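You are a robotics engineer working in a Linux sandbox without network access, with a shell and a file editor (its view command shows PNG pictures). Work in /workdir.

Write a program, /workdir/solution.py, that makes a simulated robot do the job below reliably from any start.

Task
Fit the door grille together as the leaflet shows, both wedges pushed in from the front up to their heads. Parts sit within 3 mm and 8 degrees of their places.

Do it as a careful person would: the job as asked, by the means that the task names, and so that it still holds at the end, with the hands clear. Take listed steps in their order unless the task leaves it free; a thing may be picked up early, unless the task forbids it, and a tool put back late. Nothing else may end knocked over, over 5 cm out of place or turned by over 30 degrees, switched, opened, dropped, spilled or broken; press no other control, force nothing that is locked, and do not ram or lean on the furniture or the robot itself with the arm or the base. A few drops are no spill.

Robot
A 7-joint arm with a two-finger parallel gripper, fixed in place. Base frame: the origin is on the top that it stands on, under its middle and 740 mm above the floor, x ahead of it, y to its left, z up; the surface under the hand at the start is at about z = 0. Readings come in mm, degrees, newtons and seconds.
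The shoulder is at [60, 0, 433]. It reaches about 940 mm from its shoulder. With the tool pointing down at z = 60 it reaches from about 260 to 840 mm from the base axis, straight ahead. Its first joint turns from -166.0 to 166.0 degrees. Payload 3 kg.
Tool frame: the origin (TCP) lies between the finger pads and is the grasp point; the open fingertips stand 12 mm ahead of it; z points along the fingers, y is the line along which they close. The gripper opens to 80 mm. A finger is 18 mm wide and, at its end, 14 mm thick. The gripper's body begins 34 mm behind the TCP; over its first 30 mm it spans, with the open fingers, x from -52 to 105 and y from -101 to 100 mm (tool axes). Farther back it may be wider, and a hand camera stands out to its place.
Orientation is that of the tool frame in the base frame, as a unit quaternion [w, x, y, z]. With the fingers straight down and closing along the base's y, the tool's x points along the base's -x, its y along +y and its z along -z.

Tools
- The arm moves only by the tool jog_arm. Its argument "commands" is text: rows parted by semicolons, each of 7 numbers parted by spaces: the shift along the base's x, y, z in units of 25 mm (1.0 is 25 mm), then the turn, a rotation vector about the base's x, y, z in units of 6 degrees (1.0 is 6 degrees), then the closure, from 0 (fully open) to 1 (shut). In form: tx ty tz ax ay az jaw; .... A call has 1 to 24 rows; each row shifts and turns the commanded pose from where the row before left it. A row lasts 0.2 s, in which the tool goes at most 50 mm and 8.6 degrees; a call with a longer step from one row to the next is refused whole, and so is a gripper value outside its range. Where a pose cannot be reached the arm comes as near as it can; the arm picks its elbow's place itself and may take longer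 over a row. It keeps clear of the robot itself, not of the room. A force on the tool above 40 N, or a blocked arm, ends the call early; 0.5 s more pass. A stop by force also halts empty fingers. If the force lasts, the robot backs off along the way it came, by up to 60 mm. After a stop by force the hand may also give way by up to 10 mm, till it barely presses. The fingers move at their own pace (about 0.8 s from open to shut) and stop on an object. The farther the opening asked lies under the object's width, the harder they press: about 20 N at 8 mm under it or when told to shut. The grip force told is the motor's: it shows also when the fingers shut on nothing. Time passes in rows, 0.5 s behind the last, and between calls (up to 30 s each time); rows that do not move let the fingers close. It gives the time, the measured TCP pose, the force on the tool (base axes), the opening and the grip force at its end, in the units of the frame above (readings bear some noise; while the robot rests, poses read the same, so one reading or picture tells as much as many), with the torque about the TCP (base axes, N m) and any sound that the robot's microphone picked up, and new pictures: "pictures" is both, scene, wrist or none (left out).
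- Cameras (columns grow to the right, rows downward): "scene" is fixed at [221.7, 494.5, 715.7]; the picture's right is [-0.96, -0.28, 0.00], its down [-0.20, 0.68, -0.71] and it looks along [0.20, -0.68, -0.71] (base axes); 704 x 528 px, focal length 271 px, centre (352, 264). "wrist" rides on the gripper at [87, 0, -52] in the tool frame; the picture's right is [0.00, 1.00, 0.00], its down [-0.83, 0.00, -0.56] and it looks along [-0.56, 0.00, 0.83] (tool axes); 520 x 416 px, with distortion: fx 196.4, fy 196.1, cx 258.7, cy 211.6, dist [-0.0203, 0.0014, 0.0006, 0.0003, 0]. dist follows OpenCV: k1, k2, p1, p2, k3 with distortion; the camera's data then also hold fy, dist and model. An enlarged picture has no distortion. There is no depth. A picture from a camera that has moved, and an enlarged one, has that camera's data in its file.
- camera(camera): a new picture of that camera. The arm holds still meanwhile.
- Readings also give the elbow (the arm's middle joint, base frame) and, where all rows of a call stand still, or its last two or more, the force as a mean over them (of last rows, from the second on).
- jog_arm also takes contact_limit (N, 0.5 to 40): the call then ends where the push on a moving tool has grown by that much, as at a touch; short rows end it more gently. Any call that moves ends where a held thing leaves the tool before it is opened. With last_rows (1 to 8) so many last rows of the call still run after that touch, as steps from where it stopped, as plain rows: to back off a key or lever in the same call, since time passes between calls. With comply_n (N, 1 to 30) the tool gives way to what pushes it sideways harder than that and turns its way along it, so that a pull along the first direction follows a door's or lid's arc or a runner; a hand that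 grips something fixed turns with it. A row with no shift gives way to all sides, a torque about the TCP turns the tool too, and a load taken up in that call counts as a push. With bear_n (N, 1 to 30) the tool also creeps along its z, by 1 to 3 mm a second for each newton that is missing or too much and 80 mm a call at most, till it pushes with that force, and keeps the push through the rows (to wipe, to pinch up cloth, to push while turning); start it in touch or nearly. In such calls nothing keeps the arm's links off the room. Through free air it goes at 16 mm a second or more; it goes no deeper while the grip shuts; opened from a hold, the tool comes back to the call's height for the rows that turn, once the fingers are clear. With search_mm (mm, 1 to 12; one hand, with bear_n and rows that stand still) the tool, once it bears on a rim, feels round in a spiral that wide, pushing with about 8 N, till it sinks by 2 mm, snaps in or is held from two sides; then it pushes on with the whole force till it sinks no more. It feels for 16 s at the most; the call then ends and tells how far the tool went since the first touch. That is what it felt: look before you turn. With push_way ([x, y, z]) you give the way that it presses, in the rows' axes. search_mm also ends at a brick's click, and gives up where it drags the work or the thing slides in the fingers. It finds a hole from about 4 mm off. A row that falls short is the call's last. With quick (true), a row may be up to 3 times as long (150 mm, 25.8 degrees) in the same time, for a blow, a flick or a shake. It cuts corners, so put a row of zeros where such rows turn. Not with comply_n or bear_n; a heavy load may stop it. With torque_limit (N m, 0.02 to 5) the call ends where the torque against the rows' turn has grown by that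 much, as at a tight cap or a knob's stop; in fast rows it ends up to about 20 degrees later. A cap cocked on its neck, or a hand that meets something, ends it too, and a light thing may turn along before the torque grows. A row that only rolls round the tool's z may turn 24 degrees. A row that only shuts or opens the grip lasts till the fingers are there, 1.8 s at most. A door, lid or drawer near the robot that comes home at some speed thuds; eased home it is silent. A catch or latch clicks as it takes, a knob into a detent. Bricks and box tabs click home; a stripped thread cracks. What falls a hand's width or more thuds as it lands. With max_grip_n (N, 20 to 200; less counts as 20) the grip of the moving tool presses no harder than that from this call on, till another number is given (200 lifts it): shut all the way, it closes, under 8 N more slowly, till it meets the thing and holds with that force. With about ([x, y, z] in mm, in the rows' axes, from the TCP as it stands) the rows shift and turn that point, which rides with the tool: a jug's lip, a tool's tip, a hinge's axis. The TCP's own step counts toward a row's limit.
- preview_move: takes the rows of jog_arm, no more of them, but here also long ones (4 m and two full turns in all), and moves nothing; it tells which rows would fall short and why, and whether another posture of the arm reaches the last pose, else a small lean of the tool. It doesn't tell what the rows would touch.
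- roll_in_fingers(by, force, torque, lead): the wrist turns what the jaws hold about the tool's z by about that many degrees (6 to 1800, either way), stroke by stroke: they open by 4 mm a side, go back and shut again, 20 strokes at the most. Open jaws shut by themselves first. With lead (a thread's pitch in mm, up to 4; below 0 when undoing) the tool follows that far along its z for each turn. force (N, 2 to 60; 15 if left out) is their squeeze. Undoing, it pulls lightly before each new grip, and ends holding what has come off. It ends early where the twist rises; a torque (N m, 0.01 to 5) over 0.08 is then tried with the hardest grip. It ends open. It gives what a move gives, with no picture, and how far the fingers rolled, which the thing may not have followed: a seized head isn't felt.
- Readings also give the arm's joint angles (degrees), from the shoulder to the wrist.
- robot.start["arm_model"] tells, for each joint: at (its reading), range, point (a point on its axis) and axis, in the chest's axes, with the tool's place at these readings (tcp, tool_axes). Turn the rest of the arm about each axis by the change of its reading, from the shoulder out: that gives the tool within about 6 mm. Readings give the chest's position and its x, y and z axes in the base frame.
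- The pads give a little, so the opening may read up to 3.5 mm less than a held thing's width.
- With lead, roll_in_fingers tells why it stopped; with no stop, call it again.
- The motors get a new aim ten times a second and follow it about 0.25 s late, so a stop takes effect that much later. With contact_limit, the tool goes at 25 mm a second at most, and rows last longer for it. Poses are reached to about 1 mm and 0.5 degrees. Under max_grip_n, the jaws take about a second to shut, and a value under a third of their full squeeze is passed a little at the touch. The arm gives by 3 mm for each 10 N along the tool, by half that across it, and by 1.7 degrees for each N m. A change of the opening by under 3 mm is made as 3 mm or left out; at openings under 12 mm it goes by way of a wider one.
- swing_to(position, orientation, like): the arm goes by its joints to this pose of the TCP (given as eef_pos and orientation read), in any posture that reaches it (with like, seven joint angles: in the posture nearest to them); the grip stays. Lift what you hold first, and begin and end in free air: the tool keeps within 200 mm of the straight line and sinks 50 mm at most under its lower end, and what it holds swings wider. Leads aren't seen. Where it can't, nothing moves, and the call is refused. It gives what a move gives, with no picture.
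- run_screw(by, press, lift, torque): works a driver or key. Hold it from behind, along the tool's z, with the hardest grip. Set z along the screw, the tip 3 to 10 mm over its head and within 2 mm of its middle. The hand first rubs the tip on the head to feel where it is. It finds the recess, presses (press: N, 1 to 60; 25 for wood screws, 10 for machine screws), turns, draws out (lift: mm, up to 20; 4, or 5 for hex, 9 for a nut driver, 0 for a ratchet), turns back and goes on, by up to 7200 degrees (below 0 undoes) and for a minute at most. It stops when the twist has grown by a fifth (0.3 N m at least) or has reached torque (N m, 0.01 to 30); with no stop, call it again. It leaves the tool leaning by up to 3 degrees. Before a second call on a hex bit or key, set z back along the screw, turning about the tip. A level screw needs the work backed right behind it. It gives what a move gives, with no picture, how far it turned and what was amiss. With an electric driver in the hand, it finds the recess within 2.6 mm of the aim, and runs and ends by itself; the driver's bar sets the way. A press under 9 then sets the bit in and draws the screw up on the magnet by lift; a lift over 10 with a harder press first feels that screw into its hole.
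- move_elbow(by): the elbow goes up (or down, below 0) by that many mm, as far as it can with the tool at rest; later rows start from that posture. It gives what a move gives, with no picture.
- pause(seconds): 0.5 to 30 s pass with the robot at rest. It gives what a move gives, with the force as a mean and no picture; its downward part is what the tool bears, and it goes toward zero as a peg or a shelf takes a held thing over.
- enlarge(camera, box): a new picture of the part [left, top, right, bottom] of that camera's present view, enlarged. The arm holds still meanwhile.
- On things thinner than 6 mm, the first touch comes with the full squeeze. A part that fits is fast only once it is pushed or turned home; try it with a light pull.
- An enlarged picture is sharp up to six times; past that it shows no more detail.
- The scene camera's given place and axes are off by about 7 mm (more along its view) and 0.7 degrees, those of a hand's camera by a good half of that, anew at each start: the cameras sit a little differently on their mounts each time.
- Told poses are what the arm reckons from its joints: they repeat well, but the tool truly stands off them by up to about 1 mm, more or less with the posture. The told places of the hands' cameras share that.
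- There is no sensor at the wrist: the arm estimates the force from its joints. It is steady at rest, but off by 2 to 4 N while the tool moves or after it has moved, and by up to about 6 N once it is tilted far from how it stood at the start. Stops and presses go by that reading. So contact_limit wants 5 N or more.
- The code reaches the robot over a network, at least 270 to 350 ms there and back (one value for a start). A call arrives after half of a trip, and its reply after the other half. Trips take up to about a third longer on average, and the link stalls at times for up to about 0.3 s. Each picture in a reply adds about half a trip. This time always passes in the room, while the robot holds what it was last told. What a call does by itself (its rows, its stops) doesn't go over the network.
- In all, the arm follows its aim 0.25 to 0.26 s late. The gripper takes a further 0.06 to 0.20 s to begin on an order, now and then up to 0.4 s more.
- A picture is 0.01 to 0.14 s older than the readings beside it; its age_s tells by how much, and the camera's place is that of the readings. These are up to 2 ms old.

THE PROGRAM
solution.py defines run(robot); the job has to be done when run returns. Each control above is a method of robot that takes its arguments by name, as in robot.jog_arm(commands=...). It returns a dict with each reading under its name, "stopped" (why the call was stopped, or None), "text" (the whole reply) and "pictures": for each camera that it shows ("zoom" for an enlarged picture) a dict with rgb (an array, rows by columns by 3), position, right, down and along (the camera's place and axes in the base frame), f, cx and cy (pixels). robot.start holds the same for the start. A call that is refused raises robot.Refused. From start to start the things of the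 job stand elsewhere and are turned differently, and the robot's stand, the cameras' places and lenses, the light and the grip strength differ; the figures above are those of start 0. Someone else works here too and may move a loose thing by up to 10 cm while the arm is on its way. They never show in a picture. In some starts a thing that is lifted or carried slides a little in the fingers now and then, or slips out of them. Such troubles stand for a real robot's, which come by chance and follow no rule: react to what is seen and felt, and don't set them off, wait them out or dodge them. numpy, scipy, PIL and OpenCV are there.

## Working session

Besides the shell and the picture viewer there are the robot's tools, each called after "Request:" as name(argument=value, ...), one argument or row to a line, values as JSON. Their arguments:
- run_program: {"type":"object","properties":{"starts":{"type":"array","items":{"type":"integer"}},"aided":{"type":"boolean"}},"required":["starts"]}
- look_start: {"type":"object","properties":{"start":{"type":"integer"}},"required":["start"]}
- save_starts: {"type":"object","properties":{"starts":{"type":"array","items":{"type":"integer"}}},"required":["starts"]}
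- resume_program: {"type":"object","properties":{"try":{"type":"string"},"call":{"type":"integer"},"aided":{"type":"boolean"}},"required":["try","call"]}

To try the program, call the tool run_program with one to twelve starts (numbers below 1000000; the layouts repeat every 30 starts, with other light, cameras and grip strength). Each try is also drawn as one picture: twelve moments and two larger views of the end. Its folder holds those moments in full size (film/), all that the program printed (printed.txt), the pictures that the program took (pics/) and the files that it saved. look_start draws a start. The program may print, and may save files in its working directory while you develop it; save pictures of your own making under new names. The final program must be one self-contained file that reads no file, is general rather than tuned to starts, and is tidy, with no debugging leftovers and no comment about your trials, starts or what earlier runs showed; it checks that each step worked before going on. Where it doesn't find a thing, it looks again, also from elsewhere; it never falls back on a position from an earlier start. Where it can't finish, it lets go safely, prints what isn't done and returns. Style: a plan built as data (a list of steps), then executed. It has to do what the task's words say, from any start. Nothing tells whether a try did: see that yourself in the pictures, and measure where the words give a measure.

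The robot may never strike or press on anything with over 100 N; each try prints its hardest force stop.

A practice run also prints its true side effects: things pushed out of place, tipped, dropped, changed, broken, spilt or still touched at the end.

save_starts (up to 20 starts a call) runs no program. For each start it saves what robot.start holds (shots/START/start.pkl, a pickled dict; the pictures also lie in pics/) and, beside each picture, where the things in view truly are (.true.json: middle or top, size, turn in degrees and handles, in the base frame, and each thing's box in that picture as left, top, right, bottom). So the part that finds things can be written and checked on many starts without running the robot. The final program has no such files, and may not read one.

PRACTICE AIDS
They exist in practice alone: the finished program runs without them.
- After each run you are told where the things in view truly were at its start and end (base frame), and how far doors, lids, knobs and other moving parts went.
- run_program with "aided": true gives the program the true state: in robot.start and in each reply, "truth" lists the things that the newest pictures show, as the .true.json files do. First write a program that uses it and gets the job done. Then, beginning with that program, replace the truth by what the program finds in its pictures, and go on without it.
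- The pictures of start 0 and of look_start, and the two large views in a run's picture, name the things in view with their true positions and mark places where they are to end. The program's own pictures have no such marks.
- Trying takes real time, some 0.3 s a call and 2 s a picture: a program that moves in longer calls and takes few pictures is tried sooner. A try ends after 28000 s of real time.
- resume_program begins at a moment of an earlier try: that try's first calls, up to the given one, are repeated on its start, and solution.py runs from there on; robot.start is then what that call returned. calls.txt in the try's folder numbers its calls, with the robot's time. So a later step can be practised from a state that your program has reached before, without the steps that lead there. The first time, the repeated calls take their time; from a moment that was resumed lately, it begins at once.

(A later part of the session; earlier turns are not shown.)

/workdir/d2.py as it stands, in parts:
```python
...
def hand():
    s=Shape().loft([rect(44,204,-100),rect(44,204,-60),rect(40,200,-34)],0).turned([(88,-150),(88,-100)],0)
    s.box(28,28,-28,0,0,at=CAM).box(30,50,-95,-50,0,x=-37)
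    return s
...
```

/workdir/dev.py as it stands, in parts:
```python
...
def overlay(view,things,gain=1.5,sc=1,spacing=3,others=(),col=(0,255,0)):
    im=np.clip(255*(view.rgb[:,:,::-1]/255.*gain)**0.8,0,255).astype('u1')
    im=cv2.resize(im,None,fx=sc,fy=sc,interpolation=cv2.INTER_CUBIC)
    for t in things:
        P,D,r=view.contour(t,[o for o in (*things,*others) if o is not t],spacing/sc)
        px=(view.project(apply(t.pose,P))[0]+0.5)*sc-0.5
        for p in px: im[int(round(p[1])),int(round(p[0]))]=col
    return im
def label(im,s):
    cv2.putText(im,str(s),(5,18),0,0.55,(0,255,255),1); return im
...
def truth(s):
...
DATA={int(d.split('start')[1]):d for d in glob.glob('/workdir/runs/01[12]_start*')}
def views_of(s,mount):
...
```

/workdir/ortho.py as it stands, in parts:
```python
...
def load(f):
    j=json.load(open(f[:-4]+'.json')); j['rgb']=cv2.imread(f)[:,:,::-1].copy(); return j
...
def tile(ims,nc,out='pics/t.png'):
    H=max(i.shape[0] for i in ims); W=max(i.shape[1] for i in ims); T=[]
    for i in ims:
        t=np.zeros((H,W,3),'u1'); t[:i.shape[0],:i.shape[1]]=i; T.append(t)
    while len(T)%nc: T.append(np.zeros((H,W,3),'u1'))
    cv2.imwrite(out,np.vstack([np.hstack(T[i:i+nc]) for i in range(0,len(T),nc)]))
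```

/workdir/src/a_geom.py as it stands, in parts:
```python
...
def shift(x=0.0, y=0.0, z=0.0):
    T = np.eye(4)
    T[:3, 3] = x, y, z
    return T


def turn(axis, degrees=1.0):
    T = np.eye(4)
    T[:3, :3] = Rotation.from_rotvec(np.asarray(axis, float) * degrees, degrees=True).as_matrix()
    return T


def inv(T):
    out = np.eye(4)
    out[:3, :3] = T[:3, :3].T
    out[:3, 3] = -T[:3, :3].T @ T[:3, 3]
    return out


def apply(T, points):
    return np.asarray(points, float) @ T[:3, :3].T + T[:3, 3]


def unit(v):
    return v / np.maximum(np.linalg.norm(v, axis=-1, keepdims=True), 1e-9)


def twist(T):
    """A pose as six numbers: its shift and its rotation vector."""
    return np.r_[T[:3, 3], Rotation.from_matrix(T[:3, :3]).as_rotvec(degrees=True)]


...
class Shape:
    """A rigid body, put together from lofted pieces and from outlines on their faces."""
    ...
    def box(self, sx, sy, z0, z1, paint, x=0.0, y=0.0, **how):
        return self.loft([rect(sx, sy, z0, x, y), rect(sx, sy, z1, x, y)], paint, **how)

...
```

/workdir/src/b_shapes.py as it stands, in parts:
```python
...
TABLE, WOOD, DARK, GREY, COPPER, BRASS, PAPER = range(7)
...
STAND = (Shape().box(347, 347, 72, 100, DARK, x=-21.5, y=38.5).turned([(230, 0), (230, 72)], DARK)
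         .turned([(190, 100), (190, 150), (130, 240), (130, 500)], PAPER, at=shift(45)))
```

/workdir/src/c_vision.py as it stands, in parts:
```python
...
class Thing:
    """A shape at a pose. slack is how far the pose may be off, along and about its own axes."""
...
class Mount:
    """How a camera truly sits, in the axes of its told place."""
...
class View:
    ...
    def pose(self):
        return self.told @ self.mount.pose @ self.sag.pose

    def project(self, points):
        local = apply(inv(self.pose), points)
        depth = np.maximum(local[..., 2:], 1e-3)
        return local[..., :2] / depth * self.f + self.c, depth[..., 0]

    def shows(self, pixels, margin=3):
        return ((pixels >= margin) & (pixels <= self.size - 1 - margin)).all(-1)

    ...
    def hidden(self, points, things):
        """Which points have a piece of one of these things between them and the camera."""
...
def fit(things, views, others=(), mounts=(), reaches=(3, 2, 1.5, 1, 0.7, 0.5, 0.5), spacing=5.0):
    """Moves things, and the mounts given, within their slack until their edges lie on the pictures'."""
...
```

View /workdir/pics/t.png

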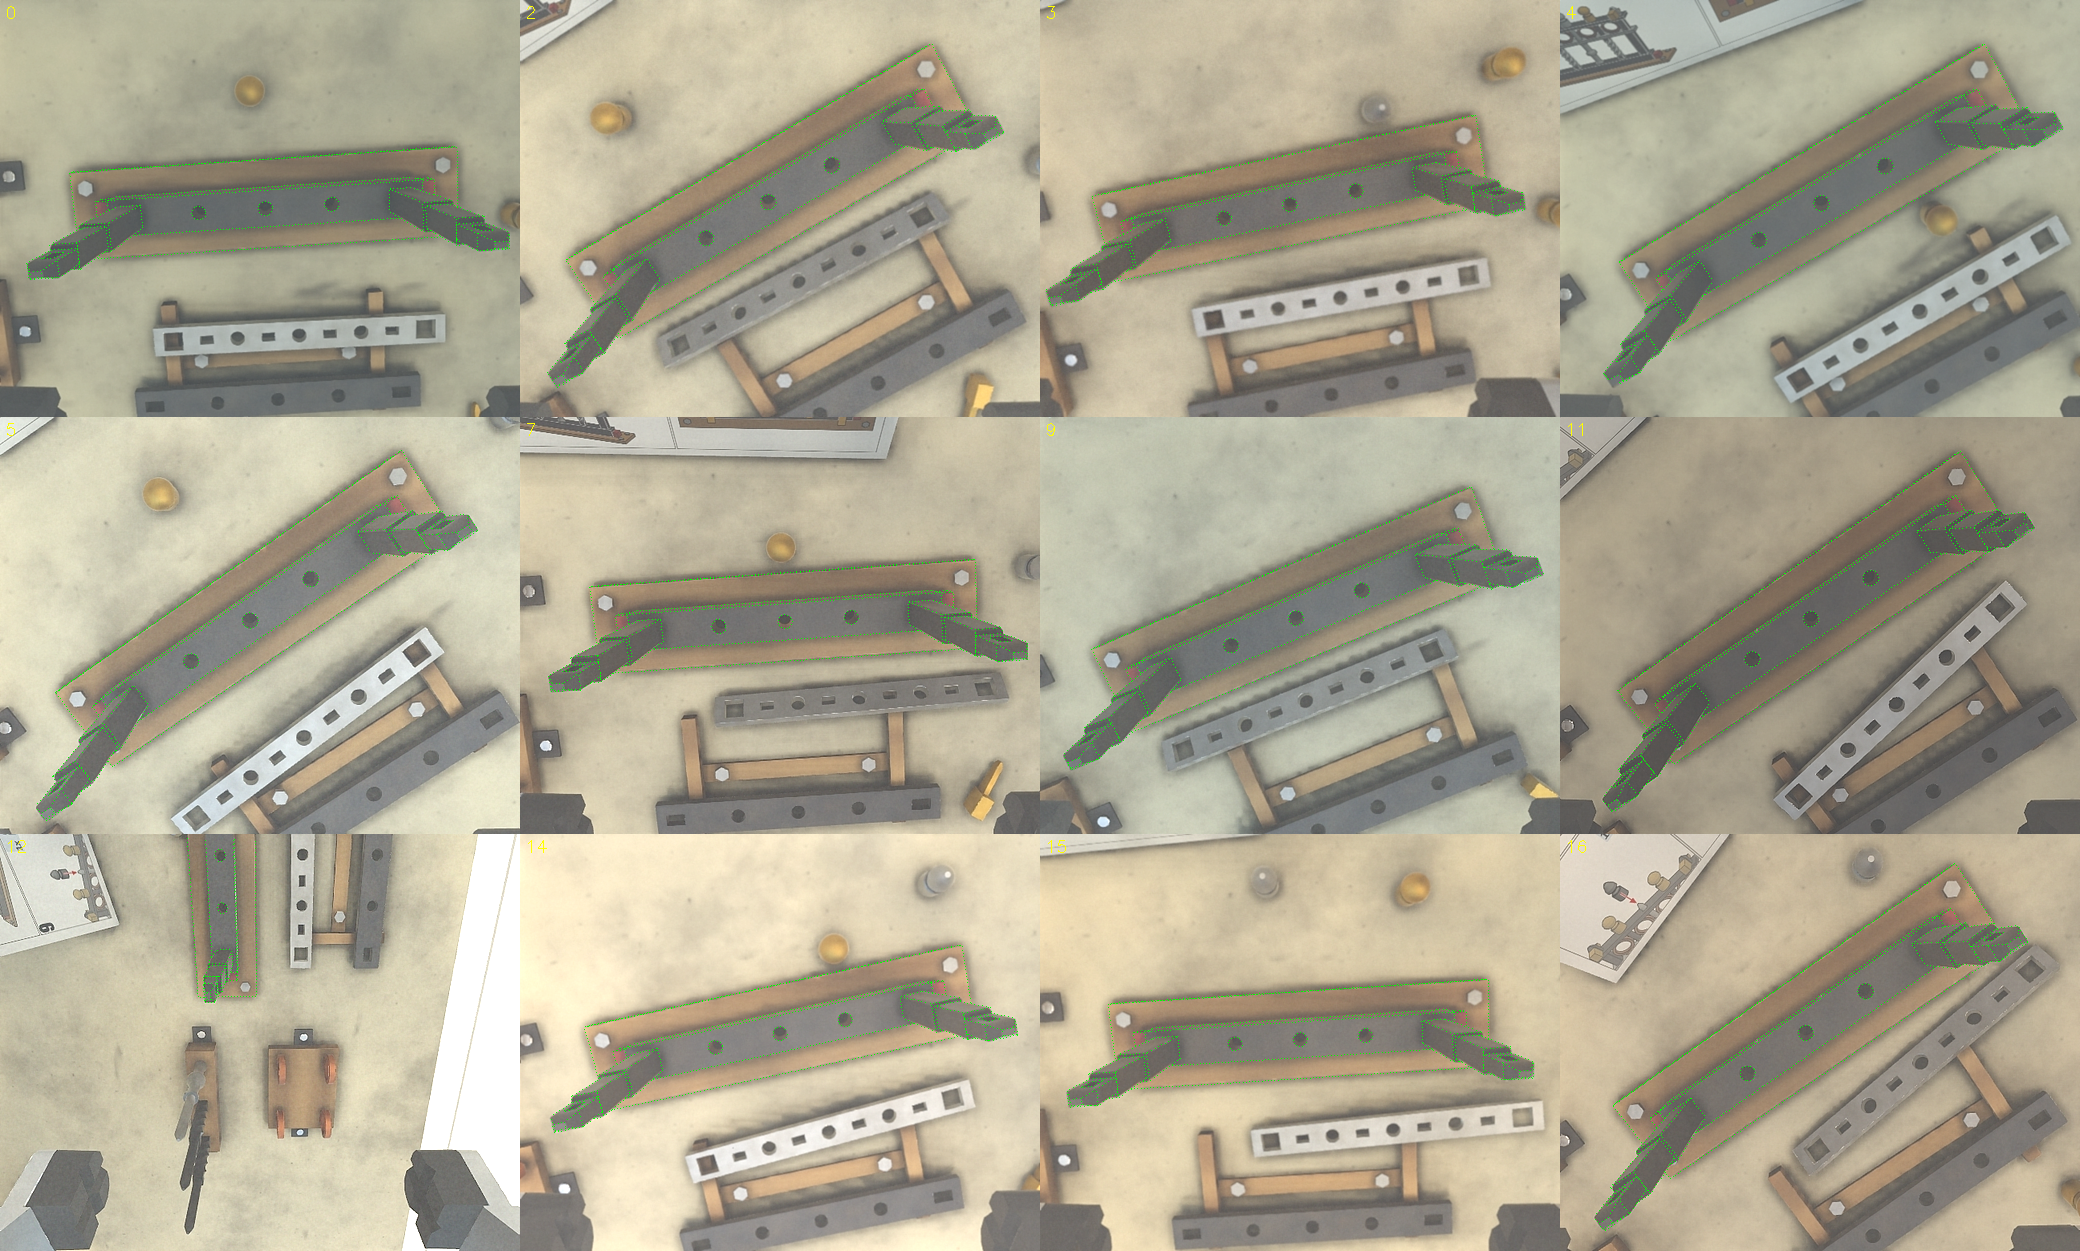

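```bash
cd /workdir; cat > cal2.py <<'EOF'
from dev import *
CAM=shift(86.3,-0.25,-52.2)@turn([-26.77,-26.78,87.09])
res=pickle.load(open('cal1.pkl','rb')); ims=[]
for s in (0,3,5,18):
    M=Mount((4,4,4,.5,.5,.5),res[s][0]); vs=views_of(s,M)
    for v in [v for v in vs if 'zoom' in v.name][-1:]:
        tool=v.told@inv(CAM); sh=Shape()
        for k in (-1,1): sh.box(18,9.5,-5,12,DARK,y=k*(v.width/2+4.75))
        print(v.width)
        ims.append(label(overlay(v,[Thing('f',sh,tool)],gain=2.5,sc=2,spacing=12),s)[100:600]) if not v.hand.clear() else 0
tile(ims,2)
EOF
python cal2.py
```

```text
20.3
20.1
20.0
20.3
```

View /workdir/pics/t.png

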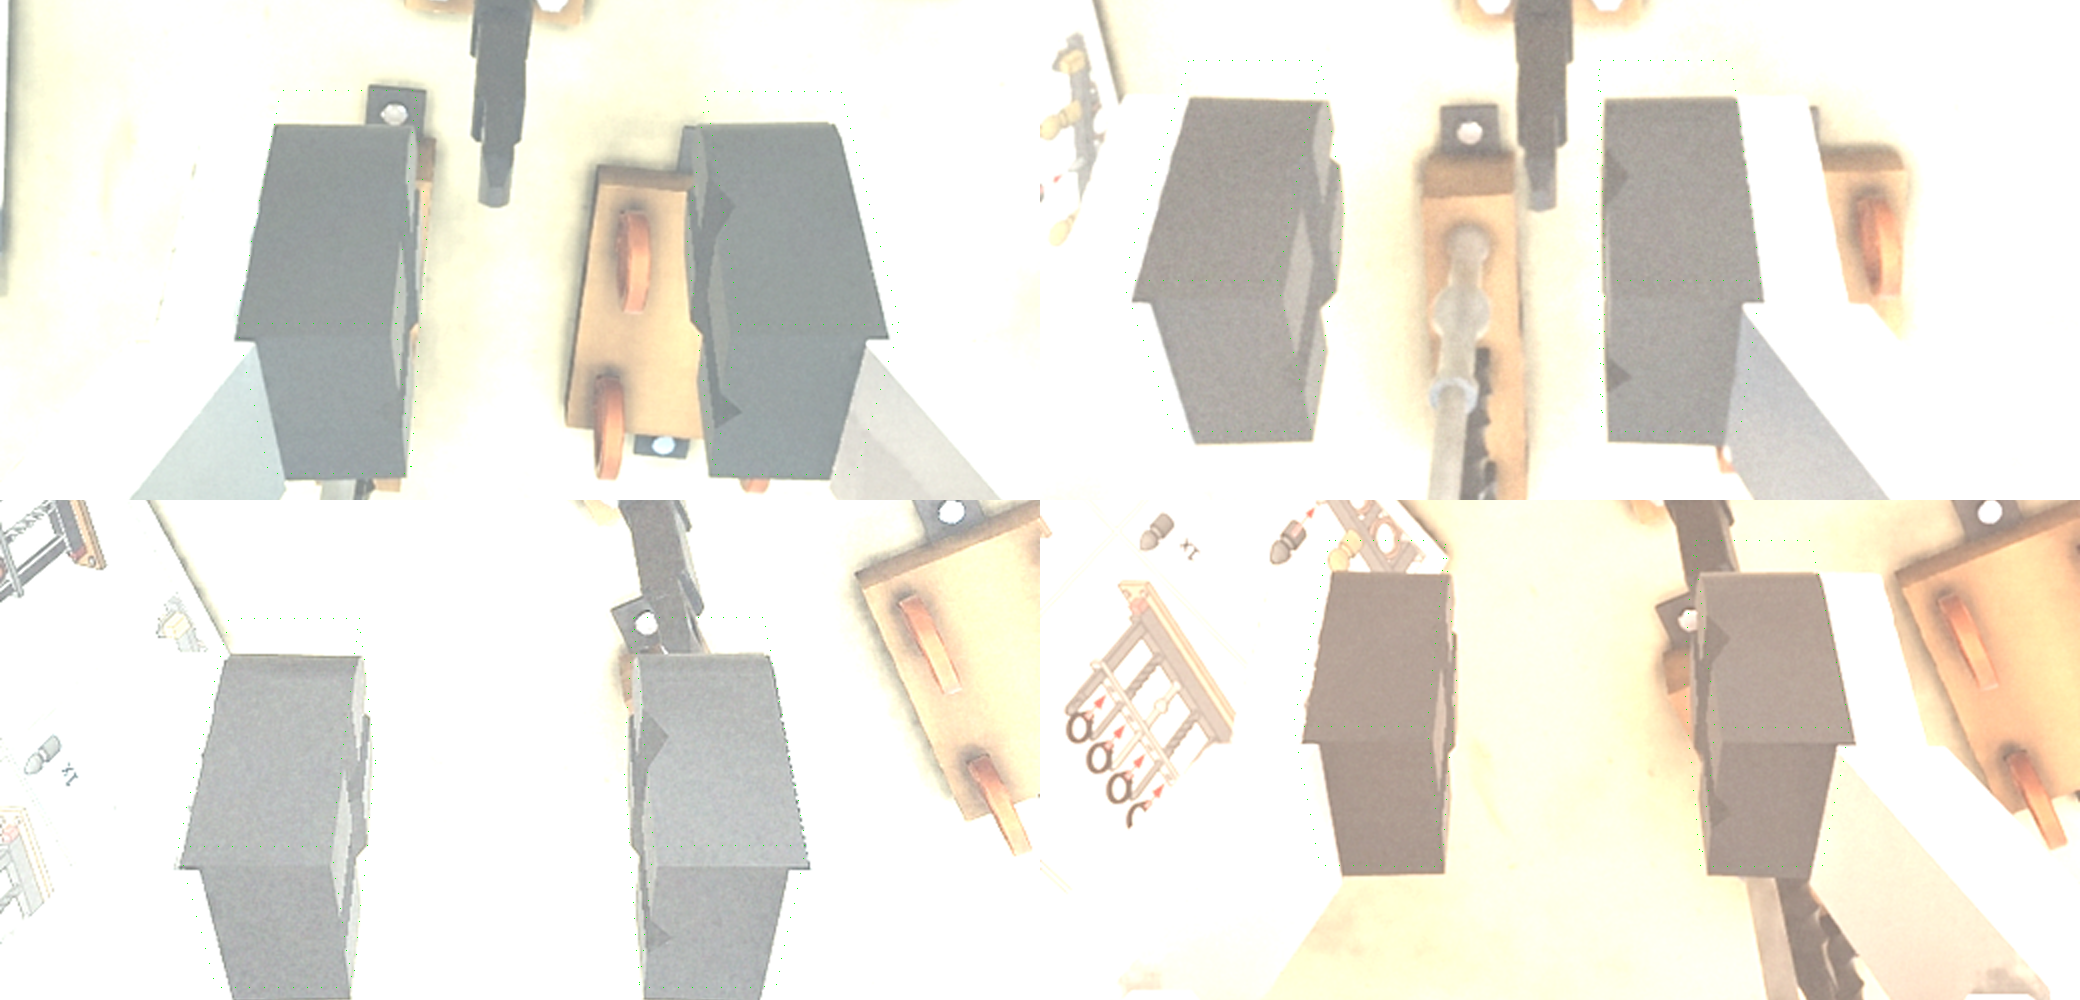

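```bash
cd /workdir; cat > col.py <<'EOF'
from dev import *
res=pickle.load(open('cal1.pkl','rb')); GT={}; rows=[]; ims=[]
LF={16:(-15,-565,151)}
for s in sorted(DATA):
    M=Mount((4,4,4,.5,.5,.5),res[s][0]); vs=views_of(s,M)[:-3]; T=truth(s); D=res[s][1]@inv(T[0].pose)
    for t in T:
        t.pose=D@t.pose
        t.slack=(1,1,0,0,0,1) if t.name!='leaflet' else (2,2,0,0,0,1)
        if t.name=='slotted rail': t.slack=(1,1,1,5,3,1)
    z=[v for v in vs if 'zoom' in v.name]
    fit(T[1:],z,T[:1],reaches=(3,2,1.5,1))
    GT[s]=(M.pose,[(t.name,t.pose) for t in T])
    print(s,[twist(inv(T[0].pose)@t.pose)[[0,1,5]] for t in T[1:4]],[twist(inv(T[0].pose)@t.pose) for t in T if t.name=='slotted rail'])
    for v in vs:
        L=np.log(cv2.GaussianBlur(v.rgb.astype('f4'),(0,0),.8)+10); f=np.dstack([L.mean(2),L[...,0]-L[...,1],L[...,2]-L[...,1]])
        def samp(P,N):
            px=v.project(P)[0]; ok=v.shows(px)&((unit(v.pose[:3,3]-P)*N).sum(1)>.35); ok[ok]=~v.hidden(P[ok],T+[Thing('s',STAND,np.eye(4))]); q=px[ok].round().astype(int); return f[q[:,1],q[:,0]],ok
        g=np.mgrid[-330:200:15,-200:90:15,0:1].reshape(3,-1).T; tb,_=samp(apply(T[0].pose,g),Z)
        if len(tb)<40: continue
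        ref=np.median(tb,0); rows.append((s,v.name,'ref',ref[None])); rows.append((s,v.name,'table',tb-ref))
        for t in T:
            c,ok=samp(apply(t.pose,t.shape.skin[:,0]),t.shape.skin[:,1]@t.pose[:3,:3].T)
            for p in set(t.shape.paint[ok]): rows.append((s,v.name,t.name+str(p),c[t.shape.paint[ok]==p]-ref))
    if s in (0,2,7,11,18,12): ims.append(label(overlay(vs[0],T,sc=1.3),s))
pickle.dump(GT,open('gt.pkl','wb')); pickle.dump(rows,open('col.pkl','wb')); tile(ims,3)
for n in sorted({r[2] for r in rows}):
    a=np.concatenate([r[3] for r in rows if r[2]==n and 'zoom' in r[1]]); m=np.array([np.median(np.concatenate([r[3] for r in rows if r[2]==n and r[0]==s]),0) for s in DATA if any(r[2]==n and r[0]==s for r in rows)])
    print('%-18s'%n,np.percentile(a,10,0),np.median(a,0),np.percentile(a,90,0),'between starts',m.std(0))
for s in (0,3,16): print(s,np.array([r[3][0] for r in rows if r[2]=='ref' and r[0]==s]).T)
EOF
python col.py
```

```text
0 [array([-289.33,   34.94,    0.19]), array([-279.16,  -95.09,   -0.18]), array([   0.24, -129.85,   -0.03])] [array([  20.67, -108.83,   10.24,   -5.9 ,    0.07,   -0.78])]
2 [array([-288.82,   34.7 ,   -0.04]), array([-278.92,  -95.31,    0.4 ]), array([   0.3 , -130.78,    0.01])] [array([-12.89, -69.76,   5.75, -41.04,   0.74,  -1.57])]
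3 [array([-289.08,   35.11,    0.05]), array([-279.37,  -94.82,   -0.1 ]), array([   0.09, -130.47,   -0.11])] [array([ 22.94, -83.34,  11.26,  -2.79,  -0.05,  -1.47])]
4 [array([-289.11,   34.7 ,    0.09]), array([-278.84,  -95.25,   -0.03]), array([   0.05, -130.01,   -0.03])] [array([  20.2 , -107.3 ,   11.3 ,   -1.54,   -0.14,    0.75])]
5 [array([-289.11,   34.25,    0.28]), array([-279.11,  -95.43,    0.07]), array([   0.26, -130.69,    0.04])] [array([-18.38, -96.18,  11.18,  -1.23,  -0.05,   3.7 ])]
7 [array([-289.28,   35.11,    0.16]), array([-279.35,  -94.87,   -0.22]), array([   0.19, -130.38,   -0.  ])] [array([ 56.05, -75.23,   6.45, -46.6 ,  -0.6 ,   0.95])]
9 [array([-289.25,   34.23,    0.15]), array([-279.06,  -95.39,    0.23]), array([   0.22, -130.12,    0.06])] [array([-19.17, -68.33,   5.1 , -34.91,   0.37,  -0.59])]
11 [array([-289.27,   34.57,    0.25]), array([-279.37,  -95.28,    0.21]), array([   0.31, -130.37,    0.05])] [array([ 14.65, -90.14,  11.14,   0.19,   0.04,  10.13])]
12 [array([-290.18,   35.07,    0.06]), array([-279.86,  -94.98,    0.07]), array([  -0.03, -130.53,   -0.  ])] [array([  0.86, -85.08,  11.  ,  -3.29,  -0.  ,   0.89])]
14 [array([-289.3 ,   34.51,    0.18]), array([-279.09,  -95.45,    0.23]), array([   0.13, -130.5 ,    0.01])] [array([ 21.28, -88.94,  11.09,  -3.8 ,  -0.31,   3.67])]
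15 [array([-289.67,   35.07,   -0.07]), array([-279.22,  -94.91,   -0.15]), array([   0.02, -130.43,   -0.07])] [array([ 71.5 , -81.87,  10.87,  -3.99,  -2.35,   3.66])]
16 [array([-289.14,   34.37,    0.02]), array([-279.15,  -95.23,    0.32]), array([   0.32, -130.43,    0.01])] [array([ 55.39, -73.31,   5.54, -37.63,  -2.11,   6.2 ])]
18 [array([-289.13,   34.3 ,    0.24]), array([-278.92,  -95.55,    0.21]), array([   0.28, -130.43,    0.01])] [array([  0.01, -98.66,  11.11,  -2.17,   0.02,   0.05])]
ball finial5       [-0.46  0.09 -0.31] [-0.34  0.13 -0.19] [-0.2   0.16 -0.09] between starts [0.02 0.01 0.02]
beaded picket3     [-0.43 -0.03  0.04] [-0.32 -0.01  0.07] [-0.25  0.03  0.1 ] between starts [0.01 0.   0.01]
brass wedge5       [-0.46  0.1  -0.44] [-0.14  0.15 -0.29] [ 0.06  0.17 -0.11] between starts [0.1  0.01 0.05]
bud finial3        [-0.39 -0.05  0.05] [-0.29 -0.03  0.08] [-0.2  -0.01  0.12] between starts [0.03 0.01 0.01]
cap rail2          [-0.66 -0.06  0.12] [-0.43 -0.04  0.15] [-0.38 -0.02  0.17] between starts [0.02 0.01 0.01]
copper ring4       [-0.6   0.17 -0.1 ] [-0.35  0.28 -0.04] [-0.19  0.35  0.05] between starts [0.02 0.02 0.01]
frame1             [-0.53  0.05 -0.06] [-0.4   0.1  -0.02] [-0.26  0.13  0.06] between starts [0.02 0.01 0.01]
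frame2             [-0.7  -0.06  0.12] [-0.5  -0.04  0.14] [-0.44 -0.02  0.16] between starts [0.02 0.01 0.01]
frame4             [-0.56  0.16  0.1 ] [-0.49  0.31  0.12] [-0.42  0.38  0.15] between starts [0.02 0.02 0.01]
leaflet6           [-0.44 -0.06  0.06] [ 0.13 -0.04  0.1 ] [0.26 0.01 0.12] between starts [0.05 0.01 0.01]
rack1              [-0.58  0.05 -0.06] [-0.37  0.1  -0.01] [-0.28  0.13  0.05] between starts [0.02 0.01 0.02]
ref                [ 4.68 -0.   -0.2 ] [ 4.8   0.06 -0.16] [ 4.97  0.09 -0.14] between starts [0.1  0.04 0.02]
rest1              [-0.41  0.06 -0.13] [-0.19  0.13 -0.08] [-0.11  0.15  0.04] between starts [0.05 0.02 0.03]
slotted rail3      [-0.59 -0.06  0.09] [-0.2  -0.04  0.11] [ 0.13 -0.02  0.14] between starts [0.18 0.01 0.01]
table              [-0.28 -0.01 -0.01] [0. 0. 0.] [0.09 0.01 0.03] between starts [0. 0. 0.]
tray1              [-0.57  0.08 -0.11] [-0.25  0.14 -0.08] [-0.16  0.15  0.04] between starts [0.01 0.   0.01]
twisted picket2    [-0.73 -0.04  0.06] [-0.65 -0.02  0.12] [-0.49  0.01  0.14] between starts [0.03 0.01 0.01]
0 [[ 4.75  4.69  4.7   4.72  4.64  4.79  4.71  4.71  4.74  4.74  4.77  4.7   4.67  4.73  4.77]
 [ 0.01  0.01  0.01  0.01  0.01  0.01  0.01  0.01  0.01  0.01  0.01  0.01  0.01  0.01  0.01]
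 [-0.16 -0.16 -0.16 -0.16 -0.15 -0.16 -0.16 -0.16 -0.16 -0.15 -0.16 -0.17 -0.16 -0.16 -0.16]]
3 [[ 4.68  4.7   4.83  4.72  4.68  4.73  4.7   4.75  4.74  4.61  4.81  4.83  4.76  4.7   4.68]
 [ 0.07  0.07  0.07  0.07  0.07  0.07  0.07  0.07  0.07  0.07  0.07  0.07  0.07  0.07  0.07]
 [-0.17 -0.16 -0.17 -0.17 -0.16 -0.17 -0.16 -0.17 -0.17 -0.16 -0.17 -0.17 -0.17 -0.17 -0.17]]
16 [[ 4.7   4.7   4.74  4.73  4.81  4.75  4.6   4.74  4.69  4.71  4.83  4.79  4.75  4.8 ]
 [ 0.09  0.09  0.09  0.09  0.09  0.09  0.09  0.09  0.09  0.09  0.09  0.09  0.09  0.09]
 [-0.18 -0.18 -0.19 -0.18 -0.18 -0.18 -0.17 -0.18 -0.18 -0.18 -0.18 -0.19 -0.18 -0.18]]
```

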